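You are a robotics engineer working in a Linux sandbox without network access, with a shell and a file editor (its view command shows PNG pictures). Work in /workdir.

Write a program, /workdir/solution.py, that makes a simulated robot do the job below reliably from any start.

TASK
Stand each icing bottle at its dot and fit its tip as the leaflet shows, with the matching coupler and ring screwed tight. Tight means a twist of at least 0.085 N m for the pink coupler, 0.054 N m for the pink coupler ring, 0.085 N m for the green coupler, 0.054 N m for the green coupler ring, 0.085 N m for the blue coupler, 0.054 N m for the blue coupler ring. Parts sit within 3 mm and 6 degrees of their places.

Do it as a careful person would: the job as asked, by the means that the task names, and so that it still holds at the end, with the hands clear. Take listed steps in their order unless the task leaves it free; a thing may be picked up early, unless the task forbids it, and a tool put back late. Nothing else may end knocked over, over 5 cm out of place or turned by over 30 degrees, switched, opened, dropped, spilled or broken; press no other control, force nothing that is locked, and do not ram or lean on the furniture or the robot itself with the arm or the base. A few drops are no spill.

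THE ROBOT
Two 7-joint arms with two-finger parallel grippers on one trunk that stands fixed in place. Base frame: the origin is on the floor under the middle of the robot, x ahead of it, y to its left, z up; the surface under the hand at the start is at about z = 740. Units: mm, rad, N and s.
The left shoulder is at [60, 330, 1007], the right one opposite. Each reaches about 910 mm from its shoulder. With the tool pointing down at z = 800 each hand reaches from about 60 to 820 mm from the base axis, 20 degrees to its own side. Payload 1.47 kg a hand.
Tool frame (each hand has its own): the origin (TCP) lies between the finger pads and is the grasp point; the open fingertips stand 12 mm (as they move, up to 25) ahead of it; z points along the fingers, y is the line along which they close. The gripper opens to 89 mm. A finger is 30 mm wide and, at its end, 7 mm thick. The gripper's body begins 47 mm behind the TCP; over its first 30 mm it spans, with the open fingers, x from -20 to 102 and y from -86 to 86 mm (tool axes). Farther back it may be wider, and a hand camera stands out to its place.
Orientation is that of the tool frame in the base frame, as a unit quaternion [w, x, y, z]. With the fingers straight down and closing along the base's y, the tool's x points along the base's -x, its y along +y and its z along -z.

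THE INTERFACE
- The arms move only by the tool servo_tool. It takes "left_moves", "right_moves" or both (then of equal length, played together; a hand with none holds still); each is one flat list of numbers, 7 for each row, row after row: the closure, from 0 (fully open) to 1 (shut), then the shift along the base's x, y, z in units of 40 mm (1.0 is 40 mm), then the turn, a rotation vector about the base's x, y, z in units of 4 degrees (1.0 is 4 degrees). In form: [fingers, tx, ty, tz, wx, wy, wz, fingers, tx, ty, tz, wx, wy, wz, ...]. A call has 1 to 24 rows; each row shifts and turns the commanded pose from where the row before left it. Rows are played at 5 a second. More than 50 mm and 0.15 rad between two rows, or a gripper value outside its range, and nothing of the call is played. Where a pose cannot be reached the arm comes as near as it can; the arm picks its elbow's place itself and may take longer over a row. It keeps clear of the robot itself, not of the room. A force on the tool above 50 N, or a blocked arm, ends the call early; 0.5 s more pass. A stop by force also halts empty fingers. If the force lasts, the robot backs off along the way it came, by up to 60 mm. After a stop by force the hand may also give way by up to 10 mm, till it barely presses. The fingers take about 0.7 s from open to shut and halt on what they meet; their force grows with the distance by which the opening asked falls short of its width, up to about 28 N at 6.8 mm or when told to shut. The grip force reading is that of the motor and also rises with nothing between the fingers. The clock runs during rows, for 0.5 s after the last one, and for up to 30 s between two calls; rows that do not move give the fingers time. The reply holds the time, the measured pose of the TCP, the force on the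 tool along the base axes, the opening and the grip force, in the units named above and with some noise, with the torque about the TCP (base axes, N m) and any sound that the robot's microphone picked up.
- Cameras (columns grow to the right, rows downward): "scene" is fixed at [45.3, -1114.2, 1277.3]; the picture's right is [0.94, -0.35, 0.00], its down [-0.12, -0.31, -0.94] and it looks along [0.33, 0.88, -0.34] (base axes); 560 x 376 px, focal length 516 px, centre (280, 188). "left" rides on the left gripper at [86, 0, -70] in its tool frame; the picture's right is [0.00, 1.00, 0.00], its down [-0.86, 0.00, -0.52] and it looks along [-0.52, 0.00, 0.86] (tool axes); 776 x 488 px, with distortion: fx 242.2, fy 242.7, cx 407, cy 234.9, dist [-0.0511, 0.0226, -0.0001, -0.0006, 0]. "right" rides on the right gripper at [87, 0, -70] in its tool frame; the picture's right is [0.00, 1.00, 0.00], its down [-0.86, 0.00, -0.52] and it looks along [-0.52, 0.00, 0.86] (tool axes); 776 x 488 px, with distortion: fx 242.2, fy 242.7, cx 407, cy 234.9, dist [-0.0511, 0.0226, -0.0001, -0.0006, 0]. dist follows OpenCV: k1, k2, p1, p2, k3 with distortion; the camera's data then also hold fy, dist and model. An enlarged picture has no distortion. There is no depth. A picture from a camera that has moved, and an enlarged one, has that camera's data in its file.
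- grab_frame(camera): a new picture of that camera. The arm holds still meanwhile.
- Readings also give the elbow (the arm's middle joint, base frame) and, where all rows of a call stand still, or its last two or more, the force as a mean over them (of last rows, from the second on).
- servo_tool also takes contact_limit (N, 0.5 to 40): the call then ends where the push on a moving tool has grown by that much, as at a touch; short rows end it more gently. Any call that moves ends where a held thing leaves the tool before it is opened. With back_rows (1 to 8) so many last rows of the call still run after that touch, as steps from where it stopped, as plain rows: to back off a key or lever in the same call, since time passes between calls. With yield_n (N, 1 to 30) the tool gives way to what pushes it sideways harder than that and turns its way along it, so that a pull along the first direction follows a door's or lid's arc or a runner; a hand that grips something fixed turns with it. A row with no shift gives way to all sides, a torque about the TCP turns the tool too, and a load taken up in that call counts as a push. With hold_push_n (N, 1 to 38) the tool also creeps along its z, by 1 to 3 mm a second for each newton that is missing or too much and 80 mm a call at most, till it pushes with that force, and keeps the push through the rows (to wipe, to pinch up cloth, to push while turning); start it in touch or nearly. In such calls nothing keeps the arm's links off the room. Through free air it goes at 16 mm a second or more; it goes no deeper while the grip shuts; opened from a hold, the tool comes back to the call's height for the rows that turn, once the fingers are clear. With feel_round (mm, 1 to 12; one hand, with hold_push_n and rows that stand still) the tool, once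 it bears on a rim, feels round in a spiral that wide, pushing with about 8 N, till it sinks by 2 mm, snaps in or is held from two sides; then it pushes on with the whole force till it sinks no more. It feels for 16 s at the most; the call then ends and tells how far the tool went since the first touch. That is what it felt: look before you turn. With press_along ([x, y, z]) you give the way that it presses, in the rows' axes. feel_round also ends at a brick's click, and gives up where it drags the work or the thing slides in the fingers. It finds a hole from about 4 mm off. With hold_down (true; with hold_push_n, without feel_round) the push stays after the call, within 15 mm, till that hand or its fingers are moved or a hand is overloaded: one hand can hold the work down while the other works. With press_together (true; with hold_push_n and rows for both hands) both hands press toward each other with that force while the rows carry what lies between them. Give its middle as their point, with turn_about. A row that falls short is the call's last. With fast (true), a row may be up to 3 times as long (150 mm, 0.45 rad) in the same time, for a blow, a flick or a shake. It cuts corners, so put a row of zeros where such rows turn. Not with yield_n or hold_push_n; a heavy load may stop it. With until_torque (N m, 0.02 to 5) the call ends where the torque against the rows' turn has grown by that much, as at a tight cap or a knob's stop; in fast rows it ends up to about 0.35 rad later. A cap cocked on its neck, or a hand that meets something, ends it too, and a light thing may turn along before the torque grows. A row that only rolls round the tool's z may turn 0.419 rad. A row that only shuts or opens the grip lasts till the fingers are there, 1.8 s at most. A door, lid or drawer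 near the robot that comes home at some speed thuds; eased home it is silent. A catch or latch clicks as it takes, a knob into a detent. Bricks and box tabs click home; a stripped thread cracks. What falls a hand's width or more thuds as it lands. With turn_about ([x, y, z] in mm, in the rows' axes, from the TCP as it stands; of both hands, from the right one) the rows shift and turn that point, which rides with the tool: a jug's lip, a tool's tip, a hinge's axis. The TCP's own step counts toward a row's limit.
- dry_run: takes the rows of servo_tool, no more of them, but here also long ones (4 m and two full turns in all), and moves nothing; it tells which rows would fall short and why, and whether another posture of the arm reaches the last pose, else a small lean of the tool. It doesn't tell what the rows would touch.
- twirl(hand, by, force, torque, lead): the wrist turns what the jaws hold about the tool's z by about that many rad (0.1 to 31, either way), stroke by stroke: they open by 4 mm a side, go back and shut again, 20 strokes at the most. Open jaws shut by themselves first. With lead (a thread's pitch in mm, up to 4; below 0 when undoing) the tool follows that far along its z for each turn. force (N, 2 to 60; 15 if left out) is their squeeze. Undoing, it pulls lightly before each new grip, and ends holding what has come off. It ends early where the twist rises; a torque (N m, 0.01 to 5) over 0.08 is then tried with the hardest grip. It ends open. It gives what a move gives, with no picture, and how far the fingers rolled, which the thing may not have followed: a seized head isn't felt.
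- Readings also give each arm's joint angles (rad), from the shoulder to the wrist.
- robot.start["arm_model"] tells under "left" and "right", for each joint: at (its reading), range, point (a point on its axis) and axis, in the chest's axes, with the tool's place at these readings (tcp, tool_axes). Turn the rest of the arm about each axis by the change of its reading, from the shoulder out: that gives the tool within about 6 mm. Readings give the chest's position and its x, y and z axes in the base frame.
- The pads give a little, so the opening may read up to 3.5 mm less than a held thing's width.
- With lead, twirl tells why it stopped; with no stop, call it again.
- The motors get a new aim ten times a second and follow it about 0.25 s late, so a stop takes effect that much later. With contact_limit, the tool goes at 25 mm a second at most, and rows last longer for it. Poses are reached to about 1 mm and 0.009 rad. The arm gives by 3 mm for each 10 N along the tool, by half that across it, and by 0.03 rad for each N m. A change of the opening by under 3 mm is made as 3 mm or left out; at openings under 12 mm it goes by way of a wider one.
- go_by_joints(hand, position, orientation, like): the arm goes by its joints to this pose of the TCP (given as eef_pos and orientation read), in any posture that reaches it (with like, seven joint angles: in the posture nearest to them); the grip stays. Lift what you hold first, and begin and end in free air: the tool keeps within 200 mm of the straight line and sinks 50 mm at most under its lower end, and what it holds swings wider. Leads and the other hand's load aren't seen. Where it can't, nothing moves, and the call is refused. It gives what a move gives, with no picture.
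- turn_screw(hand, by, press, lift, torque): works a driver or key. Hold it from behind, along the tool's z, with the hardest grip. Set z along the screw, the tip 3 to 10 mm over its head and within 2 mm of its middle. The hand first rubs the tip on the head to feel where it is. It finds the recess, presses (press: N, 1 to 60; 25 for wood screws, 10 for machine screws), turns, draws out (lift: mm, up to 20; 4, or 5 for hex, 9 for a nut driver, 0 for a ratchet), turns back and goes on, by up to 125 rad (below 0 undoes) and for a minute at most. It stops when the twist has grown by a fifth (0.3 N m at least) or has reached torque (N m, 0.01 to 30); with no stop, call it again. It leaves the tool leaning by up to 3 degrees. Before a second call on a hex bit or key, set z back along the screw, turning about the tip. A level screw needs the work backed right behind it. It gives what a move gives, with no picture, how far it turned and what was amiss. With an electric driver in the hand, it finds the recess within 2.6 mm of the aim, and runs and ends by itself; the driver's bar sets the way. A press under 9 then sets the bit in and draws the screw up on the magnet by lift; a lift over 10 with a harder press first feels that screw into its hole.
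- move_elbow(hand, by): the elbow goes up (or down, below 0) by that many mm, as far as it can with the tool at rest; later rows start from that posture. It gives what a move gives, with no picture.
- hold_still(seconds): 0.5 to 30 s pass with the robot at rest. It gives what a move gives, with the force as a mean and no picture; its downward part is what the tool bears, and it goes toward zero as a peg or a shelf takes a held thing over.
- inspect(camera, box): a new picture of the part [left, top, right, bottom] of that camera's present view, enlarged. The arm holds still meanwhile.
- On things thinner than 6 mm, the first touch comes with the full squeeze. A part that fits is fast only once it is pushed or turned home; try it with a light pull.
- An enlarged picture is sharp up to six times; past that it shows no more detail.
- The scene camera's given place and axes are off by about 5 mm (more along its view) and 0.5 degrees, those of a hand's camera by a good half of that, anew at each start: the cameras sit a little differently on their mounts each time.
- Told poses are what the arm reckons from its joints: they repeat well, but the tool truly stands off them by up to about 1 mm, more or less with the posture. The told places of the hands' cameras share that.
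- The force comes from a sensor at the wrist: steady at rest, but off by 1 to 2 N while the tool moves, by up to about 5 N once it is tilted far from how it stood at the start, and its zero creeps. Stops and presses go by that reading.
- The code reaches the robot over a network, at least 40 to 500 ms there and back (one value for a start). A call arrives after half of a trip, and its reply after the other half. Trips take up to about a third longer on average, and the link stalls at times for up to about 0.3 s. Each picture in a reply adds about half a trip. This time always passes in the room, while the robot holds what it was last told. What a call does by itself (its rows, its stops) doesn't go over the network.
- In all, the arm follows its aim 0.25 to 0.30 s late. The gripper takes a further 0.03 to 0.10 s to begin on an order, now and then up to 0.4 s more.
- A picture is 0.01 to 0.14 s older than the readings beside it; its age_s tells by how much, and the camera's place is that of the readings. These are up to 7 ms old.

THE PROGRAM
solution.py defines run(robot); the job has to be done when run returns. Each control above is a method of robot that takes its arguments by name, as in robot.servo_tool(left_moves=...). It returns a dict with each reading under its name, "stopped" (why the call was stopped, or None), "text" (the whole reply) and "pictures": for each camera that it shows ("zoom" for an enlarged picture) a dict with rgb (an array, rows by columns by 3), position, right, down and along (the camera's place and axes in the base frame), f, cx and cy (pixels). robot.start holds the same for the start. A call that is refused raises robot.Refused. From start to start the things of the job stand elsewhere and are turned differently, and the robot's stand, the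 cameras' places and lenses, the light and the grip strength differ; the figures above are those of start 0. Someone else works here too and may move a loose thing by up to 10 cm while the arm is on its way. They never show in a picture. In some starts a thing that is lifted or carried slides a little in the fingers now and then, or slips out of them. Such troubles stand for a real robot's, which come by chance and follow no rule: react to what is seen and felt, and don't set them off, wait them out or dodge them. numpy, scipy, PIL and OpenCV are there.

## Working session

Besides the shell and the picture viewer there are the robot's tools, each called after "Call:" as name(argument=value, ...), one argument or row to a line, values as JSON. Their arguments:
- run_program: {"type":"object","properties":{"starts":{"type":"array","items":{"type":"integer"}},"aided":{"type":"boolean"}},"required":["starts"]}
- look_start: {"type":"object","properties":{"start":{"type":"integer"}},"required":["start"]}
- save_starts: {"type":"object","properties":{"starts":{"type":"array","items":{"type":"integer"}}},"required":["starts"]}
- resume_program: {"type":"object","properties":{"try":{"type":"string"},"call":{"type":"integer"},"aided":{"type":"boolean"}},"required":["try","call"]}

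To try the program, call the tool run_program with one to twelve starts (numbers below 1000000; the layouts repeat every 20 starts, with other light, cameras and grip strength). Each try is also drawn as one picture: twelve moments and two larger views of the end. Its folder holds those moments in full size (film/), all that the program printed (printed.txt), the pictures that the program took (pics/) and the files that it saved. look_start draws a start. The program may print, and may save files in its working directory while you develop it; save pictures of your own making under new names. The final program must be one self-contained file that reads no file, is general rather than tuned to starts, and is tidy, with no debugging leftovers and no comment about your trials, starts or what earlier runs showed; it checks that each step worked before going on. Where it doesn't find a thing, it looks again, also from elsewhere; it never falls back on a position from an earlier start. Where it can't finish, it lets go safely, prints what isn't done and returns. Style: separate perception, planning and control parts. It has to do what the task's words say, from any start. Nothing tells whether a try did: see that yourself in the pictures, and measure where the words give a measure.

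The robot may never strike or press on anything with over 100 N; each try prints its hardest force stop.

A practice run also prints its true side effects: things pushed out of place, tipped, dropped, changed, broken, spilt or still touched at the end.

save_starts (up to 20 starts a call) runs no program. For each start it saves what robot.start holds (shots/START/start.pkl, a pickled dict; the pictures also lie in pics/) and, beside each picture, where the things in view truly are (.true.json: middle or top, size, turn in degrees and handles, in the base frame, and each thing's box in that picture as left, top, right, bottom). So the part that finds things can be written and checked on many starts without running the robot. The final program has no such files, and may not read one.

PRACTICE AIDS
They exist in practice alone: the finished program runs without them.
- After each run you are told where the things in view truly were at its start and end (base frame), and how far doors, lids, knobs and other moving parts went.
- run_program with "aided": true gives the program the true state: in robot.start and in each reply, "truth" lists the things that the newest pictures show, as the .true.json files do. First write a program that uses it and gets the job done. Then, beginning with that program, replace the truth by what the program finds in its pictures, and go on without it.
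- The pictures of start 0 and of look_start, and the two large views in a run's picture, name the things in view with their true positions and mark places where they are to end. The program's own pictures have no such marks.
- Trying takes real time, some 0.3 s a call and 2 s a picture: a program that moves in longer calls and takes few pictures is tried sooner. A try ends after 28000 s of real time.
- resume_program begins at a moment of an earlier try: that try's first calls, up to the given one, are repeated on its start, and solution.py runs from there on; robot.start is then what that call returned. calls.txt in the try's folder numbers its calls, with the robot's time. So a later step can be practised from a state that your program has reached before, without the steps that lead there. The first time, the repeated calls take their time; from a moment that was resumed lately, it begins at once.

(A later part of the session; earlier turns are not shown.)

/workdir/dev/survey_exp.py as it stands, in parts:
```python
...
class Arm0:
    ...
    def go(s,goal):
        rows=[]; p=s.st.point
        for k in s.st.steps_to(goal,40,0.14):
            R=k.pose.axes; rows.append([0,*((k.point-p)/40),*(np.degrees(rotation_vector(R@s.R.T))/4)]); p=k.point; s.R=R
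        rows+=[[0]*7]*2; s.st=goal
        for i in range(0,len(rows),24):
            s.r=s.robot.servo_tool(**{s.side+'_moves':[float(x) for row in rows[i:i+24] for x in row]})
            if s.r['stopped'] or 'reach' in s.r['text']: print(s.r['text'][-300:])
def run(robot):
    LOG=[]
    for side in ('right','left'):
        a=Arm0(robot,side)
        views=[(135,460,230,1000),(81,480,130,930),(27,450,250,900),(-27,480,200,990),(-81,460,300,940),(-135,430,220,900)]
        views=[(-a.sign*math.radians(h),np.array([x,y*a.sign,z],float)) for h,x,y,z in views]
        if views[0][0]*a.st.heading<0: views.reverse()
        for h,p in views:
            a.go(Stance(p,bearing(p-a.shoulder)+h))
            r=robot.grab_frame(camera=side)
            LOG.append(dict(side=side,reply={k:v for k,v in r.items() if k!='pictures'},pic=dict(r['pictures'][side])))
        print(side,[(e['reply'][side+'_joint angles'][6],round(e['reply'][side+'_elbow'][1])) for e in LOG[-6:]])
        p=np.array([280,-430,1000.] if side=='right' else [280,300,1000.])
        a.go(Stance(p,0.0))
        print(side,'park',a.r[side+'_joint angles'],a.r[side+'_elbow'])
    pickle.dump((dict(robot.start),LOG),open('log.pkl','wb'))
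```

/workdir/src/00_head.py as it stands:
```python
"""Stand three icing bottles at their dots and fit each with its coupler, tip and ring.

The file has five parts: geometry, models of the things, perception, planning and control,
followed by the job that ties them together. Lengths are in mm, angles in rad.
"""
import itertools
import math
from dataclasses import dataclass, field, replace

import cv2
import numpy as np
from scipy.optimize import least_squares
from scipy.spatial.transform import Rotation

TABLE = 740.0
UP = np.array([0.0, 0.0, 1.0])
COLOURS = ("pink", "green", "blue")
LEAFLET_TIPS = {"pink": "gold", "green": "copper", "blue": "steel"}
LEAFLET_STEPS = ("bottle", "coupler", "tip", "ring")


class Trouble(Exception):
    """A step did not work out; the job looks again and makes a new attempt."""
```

Call:
run_program(
  starts=[300,301,302,303,304,305,306,307,308,309],
  aided=true,
)

```text
start 300: the program crashed; ended at 16 s after 12 calls; force stops 0; side effects: none; picture: runs/010_start300/film.png
truly, at the start (base frame, mm): icing bottle stand middle [465.0, 36.0, 758.0], turned -171.0 degrees; pink icing bottle middle [444.0, 271.0, 787.0], turned 48.0 degrees; gold star tip middle [539.0, -212.0, 757.0], turned 66.0 degrees; green icing bottle middle [502.0, 526.0, 787.0], turned 127.0 degrees; copper leaf tip middle [574.0, -85.0, 757.0], turned 49.0 degrees; blue icing bottle middle [583.0, 301.0, 787.0], turned 54.0 degrees; steel round tip middle [665.0, -212.0, 757.0], turned -40.0 degrees; pink coupler middle [471.0, 351.0, 757.0], turned -120.0 degrees; pink coupler ring middle [504.0, -145.0, 746.0], turned -36.0 degrees; green coupler middle [400.0, 350.0, 757.0], turned 53.0 degrees; green coupler ring middle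 [481.0, -365.0, 746.0], turned -165.0 degrees; blue coupler middle [306.0, 414.0, 757.0], turned 109.0 degrees; blue coupler ring middle [394.0, -121.0, 746.0], turned -103.0 degrees; icing bottle leaflet middle [768.0, 108.0, 873.0], turned -89.0 degrees
truly, at the end (base frame, mm): icing bottle stand middle [465.0, 36.0, 758.0], turned -171.0 degrees; pink icing bottle middle [444.0, 271.0, 787.0], turned 48.0 degrees; gold star tip middle [539.0, -212.0, 757.0], turned 66.0 degrees; green icing bottle middle [502.0, 526.0, 787.0], turned 127.0 degrees; copper leaf tip middle [574.0, -85.0, 757.0], turned 49.0 degrees; blue icing bottle middle [583.0, 301.0, 787.0], turned 54.0 degrees; steel round tip middle [665.0, -212.0, 757.0], turned -40.0 degrees; pink coupler middle [471.0, 351.0, 757.0], turned -120.0 degrees; pink coupler ring middle [504.0, -145.0, 746.0], turned -36.0 degrees; green coupler middle [400.0, 350.0, 757.0], turned 53.0 degrees; green coupler ring middle [481.0, -365.0, 746.0], turned -165.0 degrees; blue coupler middle [306.0, 414.0, 757.0], turned 109.0 degrees; blue coupler ring middle [394.0, -121.0, 746.0], turned -103.0 degrees; letter o type middle [452.0, -625.0, 749.0], turned -70.0 degrees
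Traceback (most recent call last):
  File "solution.py", line 142, in run
    print(side,[(e['reply'][side+'_joint angles'][6],round(e['reply'][side+'_elbow'][1])) for e in LOG[-6:]])
                 ~~~~~~~~~~^^^^^^^^^^^^^^^^^^^^^^
KeyError: 'right_joint angles'

start 301: the program crashed; ended at 16 s after 12 calls; force stops 0; side effects: none; picture: runs/010_start301/film.png
truly, at the start (base frame, mm): icing bottle stand middle [470.0, -122.0, 758.0], turned -9.0 degrees; pink icing bottle middle [423.0, 32.0, 787.0], turned -74.0 degrees; gold star tip middle [588.0, -405.0, 757.0], turned -41.0 degrees; green icing bottle middle [536.0, 312.0, 787.0], turned -3.0 degrees; copper leaf tip middle [497.0, -296.0, 757.0], turned -55.0 degrees; blue icing bottle middle [559.0, 50.0, 787.0], turned -115.0 degrees; steel round tip middle [444.0, -229.0, 757.0], turned 73.0 degrees; pink coupler middle [309.0, 100.0, 757.0], turned 111.0 degrees; pink coupler ring middle [445.0, -421.0, 746.0], turned -121.0 degrees; green coupler middle [501.0, 164.0, 757.0], turned -52.0 degrees; green coupler ring middle [300.0, -487.0, 746.0], turned -92.0 degrees; blue coupler middle [321.0, 271.0, 757.0], turned -85.0 degrees; blue coupler ring middle [313.0, -252.0, 746.0], turned 138.0 degrees; icing bottle leaflet middle [761.0, -41.0, 873.0], turned -80.0 degrees
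truly, at the end (base frame, mm): icing bottle stand middle [470.0, -122.0, 758.0], turned -9.0 degrees; pink icing bottle middle [423.0, 32.0, 787.0], turned -74.0 degrees; gold star tip middle [588.0, -405.0, 757.0], turned -41.0 degrees; green icing bottle middle [536.0, 312.0, 787.0], turned -3.0 degrees; copper leaf tip middle [497.0, -296.0, 757.0], turned -55.0 degrees; blue icing bottle middle [559.0, 50.0, 787.0], turned -115.0 degrees; steel round tip middle [444.0, -229.0, 757.0], turned 73.0 degrees; pink coupler middle [309.0, 100.0, 757.0], turned 111.0 degrees; pink coupler ring middle [445.0, -421.0, 746.0], turned -121.0 degrees; green coupler middle [501.0, 164.0, 757.0], turned -52.0 degrees; green coupler ring middle [300.0, -487.0, 746.0], turned -92.0 degrees; blue coupler middle [321.0, 271.0, 757.0], turned -85.0 degrees; blue coupler ring middle [313.0, -252.0, 746.0], turned 138.0 degrees; icing bottle leaflet middle [761.0, -41.0, 873.0], turned -80.0 degrees
Traceback (most recent call last):
  File "solution.py", line 142, in run
    print(side,[(e['reply'][side+'_joint angles'][6],round(e['reply'][side+'_elbow'][1])) for e in LOG[-6:]])
                 ~~~~~~~~~~^^^^^^^^^^^^^^^^^^^^^^
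KeyError: 'right_joint angles'

start 302: the program crashed; ended at 16 s after 12 calls; force stops 0; side effects: none; picture: runs/010_start302/film.png
truly, at the start (base frame, mm): icing bottle stand middle [658.0, -124.0, 758.0], turned 86.0 degrees; pink icing bottle middle [820.0, 121.0, 787.0], turned -137.0 degrees; gold star tip middle [604.0, -521.0, 757.0], turned 136.0 degrees; green icing bottle middle [783.0, 217.0, 787.0], turned 26.0 degrees; copper leaf tip middle [705.0, -338.0, 757.0], turned -114.0 degrees; blue icing bottle middle [704.0, 96.0, 787.0], turned 33.0 degrees; steel round tip middle [646.0, -465.0, 757.0], turned -16.0 degrees; pink coupler middle [533.0, -40.0, 757.0], turned -149.0 degrees; pink coupler ring middle [516.0, -268.0, 746.0], turned 119.0 degrees; green coupler middle [452.0, 80.0, 757.0], turned 84.0 degrees; green coupler ring middle [583.0, -426.0, 746.0], turned -105.0 degrees; blue coupler middle [618.0, 103.0, 757.0], turned 159.0 degrees; blue coupler ring middle [633.0, -311.0, 746.0], turned 174.0 degrees
truly, at the end (base frame, mm): icing bottle stand middle [658.0, -124.0, 758.0], turned 86.0 degrees; pink icing bottle middle [820.0, 121.0, 787.0], turned -137.0 degrees; gold star tip middle [604.0, -521.0, 757.0], turned 136.0 degrees; green icing bottle middle [783.0, 217.0, 787.0], turned 26.0 degrees; copper leaf tip middle [705.0, -338.0, 757.0], turned -114.0 degrees; blue icing bottle middle [704.0, 96.0, 787.0], turned 33.0 degrees; steel round tip middle [646.0, -465.0, 757.0], turned -16.0 degrees; pink coupler middle [533.0, -40.0, 757.0], turned -149.0 degrees; pink coupler ring middle [516.0, -268.0, 746.0], turned 119.0 degrees; green coupler middle [452.0, 80.0, 757.0], turned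 84.0 degrees; green coupler ring middle [583.0, -426.0, 746.0], turned -105.0 degrees; blue coupler middle [618.0, 103.0, 757.0], turned 159.0 degrees; blue coupler ring middle [633.0, -311.0, 746.0], turned 174.0 degrees; icing bottle leaflet middle [859.0, -221.0, 873.0], turned -89.0 degrees
Traceback (most recent call last):
  File "solution.py", line 142, in run
    print(side,[(e['reply'][side+'_joint angles'][6],round(e['reply'][side+'_elbow'][1])) for e in LOG[-6:]])
                 ~~~~~~~~~~^^^^^^^^^^^^^^^^^^^^^^
KeyError: 'right_joint angles'

start 303: the program crashed; ended at 18 s after 12 calls; force stops 0; side effects: none; picture: runs/010_start303/film.png
truly, at the start (base frame, mm): icing bottle stand middle [537.0, -103.0, 758.0], turned -88.0 degrees; pink icing bottle middle [540.0, 89.0, 787.0], turned 150.0 degrees; gold star tip middle [697.0, -398.0, 757.0], turned 143.0 degrees; green icing bottle middle [618.0, 201.0, 787.0], turned -15.0 degrees; copper leaf tip middle [529.0, -348.0, 757.0], turned 31.0 degrees; blue icing bottle middle [666.0, -37.0, 787.0], turned 72.0 degrees; steel round tip middle [494.0, -285.0, 757.0], turned 157.0 degrees; pink coupler middle [414.0, 43.0, 757.0], turned 144.0 degrees; pink coupler ring middle [359.0, -384.0, 746.0], turned -130.0 degrees; green coupler middle [475.0, 159.0, 757.0], turned -42.0 degrees; green coupler ring middle [495.0, -416.0, 746.0], turned 112.0 degrees; blue coupler middle [415.0, 347.0, 757.0], turned -52.0 degrees; blue coupler ring middle [452.0, -171.0, 746.0], turned -1.0 degrees
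truly, at the end (base frame, mm): icing bottle stand middle [537.0, -103.0, 758.0], turned -88.0 degrees; pink icing bottle middle [540.0, 89.0, 787.0], turned 150.0 degrees; gold star tip middle [697.0, -398.0, 757.0], turned 143.0 degrees; green icing bottle middle [618.0, 201.0, 787.0], turned -15.0 degrees; copper leaf tip middle [529.0, -348.0, 757.0], turned 31.0 degrees; blue icing bottle middle [666.0, -37.0, 787.0], turned 72.0 degrees; steel round tip middle [494.0, -285.0, 757.0], turned 157.0 degrees; pink coupler middle [414.0, 43.0, 757.0], turned 144.0 degrees; pink coupler ring middle [359.0, -384.0, 746.0], turned -130.0 degrees; green coupler middle [475.0, 159.0, 757.0], turned -42.0 degrees; green coupler ring middle [495.0, -416.0, 746.0], turned 112.0 degrees; blue coupler middle [415.0, 347.0, 757.0], turned -52.0 degrees; blue coupler ring middle [452.0, -171.0, 746.0], turned -1.0 degrees
Traceback (most recent call last):
  File "solution.py", line 142, in run
    print(side,[(e['reply'][side+'_joint angles'][6],round(e['reply'][side+'_elbow'][1])) for e in LOG[-6:]])
                 ~~~~~~~~~~^^^^^^^^^^^^^^^^^^^^^^
KeyError: 'right_joint angles'

start 304: the program crashed; ended at 19 s after 12 calls; force stops 0; side effects: none; picture: runs/010_start304/film.png
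truly, at the start (base frame, mm): icing bottle stand middle [534.0, 84.0, 758.0], turned 101.0 degrees; pink icing bottle middle [741.0, 317.0, 787.0], turned -90.0 degrees; gold star tip middle [525.0, -239.0, 757.0], turned 111.0 degrees; green icing bottle middle [496.0, 501.0, 787.0], turned -18.0 degrees; copper leaf tip middle [674.0, -46.0, 757.0], turned -167.0 degrees; blue icing bottle middle [619.0, 276.0, 787.0], turned -26.0 degrees; steel round tip middle [574.0, -175.0, 757.0], turned 48.0 degrees; pink coupler middle [419.0, 209.0, 757.0], turned 21.0 degrees; pink coupler ring middle [451.0, -191.0, 746.0], turned 121.0 degrees; green coupler middle [497.0, 288.0, 757.0], turned -156.0 degrees; green coupler ring middle [451.0, -290.0, 746.0], turned 144.0 degrees; blue coupler middle [417.0, 388.0, 757.0], turned -171.0 degrees; blue coupler ring middle [506.0, -139.0, 746.0], turned -18.0 degrees
truly, at the end (base frame, mm): icing bottle stand middle [534.0, 84.0, 758.0], turned 101.0 degrees; pink icing bottle middle [741.0, 317.0, 787.0], turned -90.0 degrees; gold star tip middle [525.0, -239.0, 757.0], turned 111.0 degrees; green icing bottle middle [496.0, 501.0, 787.0], turned -18.0 degrees; copper leaf tip middle [674.0, -46.0, 757.0], turned -167.0 degrees; blue icing bottle middle [619.0, 276.0, 787.0], turned -26.0 degrees; steel round tip middle [574.0, -175.0, 757.0], turned 48.0 degrees; pink coupler middle [419.0, 209.0, 757.0], turned 21.0 degrees; pink coupler ring middle [451.0, -191.0, 746.0], turned 121.0 degrees; green coupler middle [497.0, 288.0, 757.0], turned -156.0 degrees; green coupler ring middle [451.0, -290.0, 746.0], turned 144.0 degrees; blue coupler middle [417.0, 388.0, 757.0], turned -171.0 degrees; blue coupler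 ring middle [506.0, -139.0, 746.0], turned -18.0 degrees; icing bottle leaflet middle [841.0, -46.0, 873.0], turned -78.0 degrees; letter a type middle [482.0, -635.0, 749.0], turned -5.0 degrees; letter o type middle [552.0, -625.0, 749.0], turned -70.0 degrees
Traceback (most recent call last):
  File "solution.py", line 142, in run
    print(side,[(e['reply'][side+'_joint angles'][6],round(e['reply'][side+'_elbow'][1])) for e in LOG[-6:]])
                 ~~~~~~~~~~^^^^^^^^^^^^^^^^^^^^^^
KeyError: 'right_joint angles'

start 305: the program crashed; ended at 16 s after 12 calls; force stops 0; side effects: none; picture: runs/010_start305/film.png
truly, at the start (base frame, mm): icing bottle stand middle [564.0, -32.0, 758.0], turned -117.0 degrees; pink icing bottle middle [733.0, 303.0, 787.0], turned -35.0 degrees; gold star tip middle [659.0, -271.0, 757.0], turned -114.0 degrees; green icing bottle middle [776.0, 383.0, 787.0], turned -121.0 degrees; copper leaf tip middle [712.0, -270.0, 757.0], turned -157.0 degrees; blue icing bottle middle [671.0, 163.0, 787.0], turned 49.0 degrees; steel round tip middle [653.0, -208.0, 757.0], turned -19.0 degrees; pink coupler middle [526.0, 180.0, 757.0], turned -12.0 degrees; pink coupler ring middle [504.0, -355.0, 746.0], turned 140.0 degrees; green coupler middle [597.0, 209.0, 757.0], turned 17.0 degrees; green coupler ring middle [497.0, -487.0, 746.0], turned 6.0 degrees; blue coupler middle [485.0, 394.0, 757.0], turned -45.0 degrees; blue coupler ring middle [486.0, -245.0, 746.0], turned 3.0 degrees
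truly, at the end (base frame, mm): icing bottle stand middle [564.0, -32.0, 758.0], turned -117.0 degrees; pink icing bottle middle [733.0, 303.0, 787.0], turned -35.0 degrees; gold star tip middle [659.0, -271.0, 757.0], turned -114.0 degrees; green icing bottle middle [776.0, 383.0, 787.0], turned -121.0 degrees; copper leaf tip middle [712.0, -270.0, 757.0], turned -157.0 degrees; blue icing bottle middle [671.0, 163.0, 787.0], turned 49.0 degrees; steel round tip middle [653.0, -208.0, 757.0], turned -19.0 degrees; pink coupler middle [526.0, 180.0, 757.0], turned -12.0 degrees; pink coupler ring middle [504.0, -355.0, 746.0], turned 140.0 degrees; green coupler middle [597.0, 209.0, 757.0], turned 17.0 degrees; green coupler ring middle [497.0, -487.0, 746.0], turned 6.0 degrees; blue coupler middle [485.0, 394.0, 757.0], turned -45.0 degrees; blue coupler ring middle [486.0, -245.0, 746.0], turned 3.0 degrees
Traceback (most recent call last):
  File "solution.py", line 142, in run
    print(side,[(e['reply'][side+'_joint angles'][6],round(e['reply'][side+'_elbow'][1])) for e in LOG[-6:]])
                 ~~~~~~~~~~^^^^^^^^^^^^^^^^^^^^^^
KeyError: 'right_joint angles'

start 306: the program crashed; ended at 15 s after 12 calls; force stops 0; side effects: none; picture: runs/010_start306/film.png
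truly, at the start (base frame, mm): icing bottle stand middle [486.0, -131.0, 758.0], turned 0.0 degrees; pink icing bottle middle [673.0, 179.0, 787.0], turned -118.0 degrees; gold star tip middle [501.0, -335.0, 757.0], turned 22.0 degrees; green icing bottle middle [542.0, 275.0, 787.0], turned -3.0 degrees; copper leaf tip middle [608.0, -255.0, 757.0], turned 93.0 degrees; blue icing bottle middle [539.0, 80.0, 787.0], turned -37.0 degrees; steel round tip middle [560.0, -312.0, 757.0], turned -75.0 degrees; pink coupler middle [444.0, 60.0, 757.0], turned -130.0 degrees; pink coupler ring middle [425.0, -378.0, 746.0], turned 177.0 degrees; green coupler middle [318.0, 190.0, 757.0], turned -25.0 degrees; green coupler ring middle [350.0, -466.0, 746.0], turned -117.0 degrees; blue coupler middle [432.0, 334.0, 757.0], turned -40.0 degrees; blue coupler ring middle [438.0, -224.0, 746.0], turned 80.0 degrees; icing bottle leaflet middle [777.0, -155.0, 873.0], turned -89.0 degrees
truly, at the end (base frame, mm): icing bottle stand middle [486.0, -131.0, 758.0], turned 0.0 degrees; pink icing bottle middle [673.0, 179.0, 787.0], turned -118.0 degrees; gold star tip middle [501.0, -335.0, 757.0], turned 22.0 degrees; green icing bottle middle [542.0, 275.0, 787.0], turned -3.0 degrees; copper leaf tip middle [608.0, -255.0, 757.0], turned 93.0 degrees; blue icing bottle middle [539.0, 80.0, 787.0], turned -37.0 degrees; steel round tip middle [560.0, -312.0, 757.0], turned -75.0 degrees; pink coupler middle [444.0, 60.0, 757.0], turned -130.0 degrees; pink coupler ring middle [425.0, -378.0, 746.0], turned 177.0 degrees; green coupler middle [318.0, 190.0, 757.0], turned -25.0 degrees; green coupler ring middle [350.0, -466.0, 746.0], turned -117.0 degrees; blue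 coupler middle [432.0, 334.0, 757.0], turned -40.0 degrees; blue coupler ring middle [438.0, -224.0, 746.0], turned 80.0 degrees; icing bottle leaflet middle [777.0, -155.0, 873.0], turned -89.0 degrees
Traceback (most recent call last):
  File "solution.py", line 142, in run
    print(side,[(e['reply'][side+'_joint angles'][6],round(e['reply'][side+'_elbow'][1])) for e in LOG[-6:]])
                 ~~~~~~~~~~^^^^^^^^^^^^^^^^^^^^^^
KeyError: 'right_joint angles'

start 307: the program crashed; ended at 16 s after 12 calls; force stops 0; side effects: none; picture: runs/010_start307/film.png
truly, at the start (base frame, mm): icing bottle stand middle [492.0, -28.0, 758.0], turned -125.0 degrees; pink icing bottle middle [563.0, 287.0, 787.0], turned 175.0 degrees; gold star tip middle [631.0, -317.0, 757.0], turned -168.0 degrees; green icing bottle middle [627.0, 359.0, 787.0], turned -55.0 degrees; copper leaf tip middle [530.0, -211.0, 757.0], turned -105.0 degrees; blue icing bottle middle [500.0, 187.0, 787.0], turned -120.0 degrees; steel round tip middle [630.0, -212.0, 757.0], turned 66.0 degrees; pink coupler middle [414.0, 169.0, 757.0], turned -180.0 degrees; pink coupler ring middle [484.0, -271.0, 746.0], turned -30.0 degrees; green coupler middle [416.0, 235.0, 757.0], turned 69.0 degrees; green coupler ring middle [537.0, -355.0, 746.0], turned -164.0 degrees; blue coupler middle [452.0, 325.0, 757.0], turned 175.0 degrees; blue coupler ring middle [423.0, -279.0, 746.0], turned 54.0 degrees; icing bottle leaflet middle [774.0, -30.0, 873.0], turned -91.0 degrees
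truly, at the end (base frame, mm): icing bottle stand middle [492.0, -28.0, 758.0], turned -125.0 degrees; pink icing bottle middle [563.0, 287.0, 787.0], turned 175.0 degrees; gold star tip middle [631.0, -317.0, 757.0], turned -168.0 degrees; green icing bottle middle [627.0, 359.0, 787.0], turned -55.0 degrees; copper leaf tip middle [530.0, -211.0, 757.0], turned -105.0 degrees; blue icing bottle middle [500.0, 187.0, 787.0], turned -120.0 degrees; steel round tip middle [630.0, -212.0, 757.0], turned 66.0 degrees; pink coupler middle [414.0, 169.0, 757.0], turned -180.0 degrees; pink coupler ring middle [484.0, -271.0, 746.0], turned -30.0 degrees; green coupler middle [416.0, 235.0, 757.0], turned 69.0 degrees; green coupler ring middle [537.0, -355.0, 746.0], turned -164.0 degrees; blue coupler middle [452.0, 325.0, 757.0], turned 175.0 degrees; blue coupler ring middle [423.0, -279.0, 746.0], turned 54.0 degrees; icing bottle leaflet middle [774.0, -30.0, 873.0], turned -91.0 degrees
Traceback (most recent call last):
  File "solution.py", line 142, in run
    print(side,[(e['reply'][side+'_joint angles'][6],round(e['reply'][side+'_elbow'][1])) for e in LOG[-6:]])
                 ~~~~~~~~~~^^^^^^^^^^^^^^^^^^^^^^
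KeyError: 'right_joint angles'

start 308: the program crashed; ended at 15 s after 12 calls; force stops 0; side effects: none; picture: runs/010_start308/film.png
truly, at the start (base frame, mm): icing bottle stand middle [420.0, -177.0, 758.0], turned -98.0 degrees; pink icing bottle middle [637.0, 106.0, 787.0], turned 66.0 degrees; gold star tip middle [443.0, -396.0, 757.0], turned -174.0 degrees; green icing bottle middle [555.0, 221.0, 787.0], turned 11.0 degrees; copper leaf tip middle [481.0, -413.0, 757.0], turned -176.0 degrees; blue icing bottle middle [511.0, 31.0, 787.0], turned 25.0 degrees; steel round tip middle [579.0, -305.0, 757.0], turned 36.0 degrees; pink coupler middle [285.0, 24.0, 757.0], turned -98.0 degrees; pink coupler ring middle [277.0, -391.0, 746.0], turned -31.0 degrees; green coupler middle [353.0, 135.0, 757.0], turned 52.0 degrees; green coupler ring middle [440.0, -478.0, 746.0], turned 13.0 degrees; blue coupler middle [428.0, 110.0, 757.0], turned 0.0 degrees; blue coupler ring middle [309.0, -308.0, 746.0], turned 1.0 degrees; icing bottle leaflet middle [725.0, -199.0, 873.0], turned -84.0 degrees
truly, at the end (base frame, mm): icing bottle stand middle [420.0, -177.0, 758.0], turned -98.0 degrees; pink icing bottle middle [637.0, 106.0, 787.0], turned 66.0 degrees; gold star tip middle [443.0, -396.0, 757.0], turned -174.0 degrees; green icing bottle middle [555.0, 221.0, 787.0], turned 11.0 degrees; copper leaf tip middle [481.0, -413.0, 757.0], turned -176.0 degrees; blue icing bottle middle [511.0, 31.0, 787.0], turned 25.0 degrees; steel round tip middle [579.0, -305.0, 757.0], turned 36.0 degrees; pink coupler middle [285.0, 24.0, 757.0], turned -98.0 degrees; pink coupler ring middle [277.0, -391.0, 746.0], turned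 -31.0 degrees; green coupler middle [353.0, 135.0, 757.0], turned 52.0 degrees; green coupler ring middle [440.0, -478.0, 746.0], turned 13.0 degrees; blue coupler middle [428.0, 110.0, 757.0], turned 0.0 degrees; blue coupler ring middle [309.0, -308.0, 746.0], turned 1.0 degrees; icing bottle leaflet middle [725.0, -199.0, 873.0], turned -84.0 degrees
Traceback (most recent call last):
  File "solution.py", line 142, in run
    print(side,[(e['reply'][side+'_joint angles'][6],round(e['reply'][side+'_elbow'][1])) for e in LOG[-6:]])
                 ~~~~~~~~~~^^^^^^^^^^^^^^^^^^^^^^
KeyError: 'right_joint angles'

start 309: the program crashed; ended at 16 s after 12 calls; force stops 0; side effects: none; picture: runs/010_start309/film.png
truly, at the start (base frame, mm): icing bottle stand middle [446.0, -134.0, 758.0], turned -120.0 degrees; pink icing bottle middle [571.0, 184.0, 787.0], turned 33.0 degrees; gold star tip middle [573.0, -455.0, 757.0], turned -131.0 degrees; green icing bottle middle [441.0, 251.0, 787.0], turned 130.0 degrees; copper leaf tip middle [534.0, -380.0, 757.0], turned 62.0 degrees; blue icing bottle middle [500.0, 60.0, 787.0], turned 134.0 degrees; steel round tip middle [503.0, -322.0, 757.0], turned -116.0 degrees; pink coupler middle [302.0, -50.0, 757.0], turned -80.0 degrees; pink coupler ring middle [342.0, -379.0, 746.0], turned -46.0 degrees; green coupler middle [430.0, 71.0, 757.0], turned -172.0 degrees; green coupler ring middle [468.0, -466.0, 746.0], turned 16.0 degrees; blue coupler middle [341.0, 173.0, 757.0], turned 113.0 degrees; blue coupler ring middle [379.0, -318.0, 746.0], turned -81.0 degrees
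truly, at the end (base frame, mm): icing bottle stand middle [446.0, -134.0, 758.0], turned -120.0 degrees; pink icing bottle middle [571.0, 184.0, 787.0], turned 33.0 degrees; gold star tip middle [573.0, -455.0, 757.0], turned -131.0 degrees; green icing bottle middle [441.0, 251.0, 787.0], turned 130.0 degrees; copper leaf tip middle [534.0, -380.0, 757.0], turned 62.0 degrees; blue icing bottle middle [500.0, 60.0, 787.0], turned 134.0 degrees; steel round tip middle [503.0, -322.0, 757.0], turned -116.0 degrees; pink coupler middle [302.0, -50.0, 757.0], turned -80.0 degrees; pink coupler ring middle [342.0, -379.0, 746.0], turned -46.0 degrees; green coupler middle [430.0, 71.0, 757.0], turned -172.0 degrees; green coupler ring middle [468.0, -466.0, 746.0], turned 16.0 degrees; blue coupler middle [341.0, 173.0, 757.0], turned 113.0 degrees; blue coupler ring middle [379.0, -318.0, 746.0], turned -81.0 degrees; icing bottle leaflet middle [787.0, -148.0, 873.0], turned -97.0 degrees
Traceback (most recent call last):
  File "solution.py", line 142, in run
    print(side,[(e['reply'][side+'_joint angles'][6],round(e['reply'][side+'_elbow'][1])) for e in LOG[-6:]])
                 ~~~~~~~~~~^^^^^^^^^^^^^^^^^^^^^^
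KeyError: 'right_joint angles'
```

Call:
run_program(
  starts=[300],
  aided=true,
)

```text
start 300: the program ran to its end; ended at 39 s after 26 calls; force stops 0; side effects: none; picture: runs/011_start300/film.png
truly, at the start (base frame, mm): icing bottle stand middle [465.0, 36.0, 758.0], turned -171.0 degrees; pink icing bottle middle [444.0, 271.0, 787.0], turned 48.0 degrees; gold star tip middle [539.0, -212.0, 757.0], turned 66.0 degrees; green icing bottle middle [502.0, 526.0, 787.0], turned 127.0 degrees; copper leaf tip middle [574.0, -85.0, 757.0], turned 49.0 degrees; blue icing bottle middle [583.0, 301.0, 787.0], turned 54.0 degrees; steel round tip middle [665.0, -212.0, 757.0], turned -40.0 degrees; pink coupler middle [471.0, 351.0, 757.0], turned -120.0 degrees; pink coupler ring middle [504.0, -145.0, 746.0], turned -36.0 degrees; green coupler middle [400.0, 350.0, 757.0], turned 53.0 degrees; green coupler ring middle [481.0, -365.0, 746.0], turned -165.0 degrees; blue coupler middle [306.0, 414.0, 757.0], turned 109.0 degrees; blue coupler ring middle [394.0, -121.0, 746.0], turned -103.0 degrees; icing bottle leaflet middle [768.0, 108.0, 873.0], turned -89.0 degrees
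truly, at the end (base frame, mm): icing bottle stand middle [465.0, 36.0, 758.0], turned -171.0 degrees; pink icing bottle middle [444.0, 271.0, 787.0], turned 48.0 degrees; gold star tip middle [539.0, -212.0, 757.0], turned 66.0 degrees; green icing bottle middle [502.0, 526.0, 787.0], turned 127.0 degrees; copper leaf tip middle [574.0, -85.0, 757.0], turned 49.0 degrees; blue icing bottle middle [583.0, 301.0, 787.0], turned 54.0 degrees; steel round tip middle [665.0, -212.0, 757.0], turned -40.0 degrees; pink coupler middle [471.0, 351.0, 757.0], turned -120.0 degrees; pink coupler ring middle [504.0, -145.0, 746.0], turned -36.0 degrees; green coupler middle [400.0, 350.0, 757.0], turned 53.0 degrees; green coupler ring middle [481.0, -365.0, 746.0], turned -165.0 degrees; blue coupler ring middle [394.0, -121.0, 746.0], turned -103.0 degrees; letter a type middle [382.0, -635.0, 749.0], turned -5.0 degrees; letter o type middle [452.0, -625.0, 749.0], turned -70.0 degrees
right [(-2.346, -336), (-1.408, -305), (-0.466, -328), (0.459, -321), (1.4, -327), (2.299, -317)]
right park [0.202, -0.963, -0.44, 2.608, -0.361, 1.456, -0.016] [-144.9, -395.1, 1213.0]
left [(-1.969, 454), (-1.473, 288), (-0.215, 404), (0.586, 359), (1.607, 391), (2.471, 364)]
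dict_keys(['stopped', 'text', 'taken', 'truth', 'pictures']) taken
left park [1.072, -1.185, -0.574, 2.616, -0.527, 1.635, 0.792] [-37.0, 567.1, 1158.0]
```

```bash
cd /workdir; python - <<'E'
import pickle,numpy as np,cv2
S,L=pickle.load(open('runs/011_start300/log.pkl','rb'))
im=cv2.imread('runs/011_start300/pics/002_right.png')[...,::-1]
print(np.abs(im.astype(int)-L[0]['pic']['rgb']).max(), L[0]['reply']['taken'])
s=open('dev/survey_exp.py').read()
s=s.replace("            r=robot.grab_frame(camera=side)\n","""            if abs(a.r[side+'_elbow'][1]-np.interp(a.r[side+'_elbow'][0],[-1e4,1e4],a.shoulder[1]+(np.array([-1e4,1e4])-60)*(p[1]-a.shoulder[1])/(p[0]-60)))>60:
                e0=a.r[side+'_elbow']; t0=a.r['time']; a.r=robot.move_elbow(hand=side,by=150); a.go(a.st)
                print('elbow',e0,a.r[side+'_elbow'],round(a.r['time']-t0,1),np.round(a.r[side+'_eef_pos']-p,1))
            r=robot.grab_frame(camera=side)
""")
s=s.replace("        if side=='left': print(r.keys(),r['text'][:300])\n","")
s=s.replace("p=np.array([280,-430,1000.] if side=='right' else [280,300,1000.])","if side=='left': break\n        p=np.array([280,-570,1000.])")
s=s.replace("        print(side,'park',a.r[side+'_joint angles'],a.r[side+'_elbow'])\n","")
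open('dev/survey_exp.py','w').write(s)
E
cat src/00_head.py src/10_geometry.py dev/survey_exp.py > solution.py
```

```text
0 
```

Call:
run_program(
  starts=[315],
  aided=true,
)

```text
start 315: the program ran to its end; ended at 50 s after 27 calls; force stops 0; side effects: none; picture: runs/012_start315/film.png
truly, at the start (base frame, mm): icing bottle stand middle [516.0, 70.0, 758.0], turned -90.0 degrees; pink icing bottle middle [596.0, 366.0, 787.0], turned 46.0 degrees; gold star tip middle [420.0, -351.0, 757.0], turned 5.0 degrees; green icing bottle middle [459.0, 502.0, 787.0], turned 121.0 degrees; copper leaf tip middle [457.0, -174.0, 757.0], turned -115.0 degrees; blue icing bottle middle [555.0, 245.0, 787.0], turned 156.0 degrees; steel round tip middle [535.0, -88.0, 757.0], turned 84.0 degrees; pink coupler middle [341.0, 171.0, 757.0], turned -135.0 degrees; pink coupler ring middle [307.0, -173.0, 746.0], turned 158.0 degrees; green coupler middle [366.0, 273.0, 757.0], turned -64.0 degrees; green coupler ring middle [522.0, -165.0, 746.0], turned -5.0 degrees; blue coupler middle [451.0, 376.0, 757.0], turned -66.0 degrees; blue coupler ring middle [359.0, -47.0, 746.0], turned 83.0 degrees; icing bottle leaflet middle [766.0, -16.0, 873.0], turned -81.0 degrees
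truly, at the end (base frame, mm): icing bottle stand middle [516.0, 70.0, 758.0], turned -90.0 degrees; pink icing bottle middle [596.0, 366.0, 787.0], turned 46.0 degrees; gold star tip middle [420.0, -351.0, 757.0], turned 5.0 degrees; green icing bottle middle [459.0, 502.0, 787.0], turned 121.0 degrees; copper leaf tip middle [457.0, -174.0, 757.0], turned -115.0 degrees; blue icing bottle middle [555.0, 245.0, 787.0], turned 156.0 degrees; steel round tip middle [535.0, -88.0, 757.0], turned 84.0 degrees; pink coupler middle [341.0, 171.0, 757.0], turned -135.0 degrees; pink coupler ring middle [307.0, -173.0, 746.0], turned 158.0 degrees; green coupler middle [366.0, 273.0, 757.0], turned -64.0 degrees; green coupler ring middle [522.0, -165.0, 746.0], turned -5.0 degrees; blue coupler middle [451.0, 376.0, 757.0], turned -66.0 degrees; blue coupler ring middle [359.0, -47.0, 746.0], turned 83.0 degrees; letter a type middle [382.0, -635.0, 749.0], turned -5.0 degrees; letter o type middle [452.0, -625.0, 749.0], turned -70.0 degrees; icing bottle leaflet middle [766.0, -16.0, 873.0], turned -81.0 degrees
right [(-2.349, -334), (-1.41, -305), (-0.476, -327), (0.457, -320), (1.395, -325), (2.299, -315)]
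elbow [29.9, 224.9, 1284.1] [39.9, 272.0, 1297.8] 3.1 [-0.1 -0.1  0. ]
left [(2.147, 272), (1.295, 292), (0.403, 303), (-0.543, 307), (-1.401, 308), (-2.423, 310)]
```

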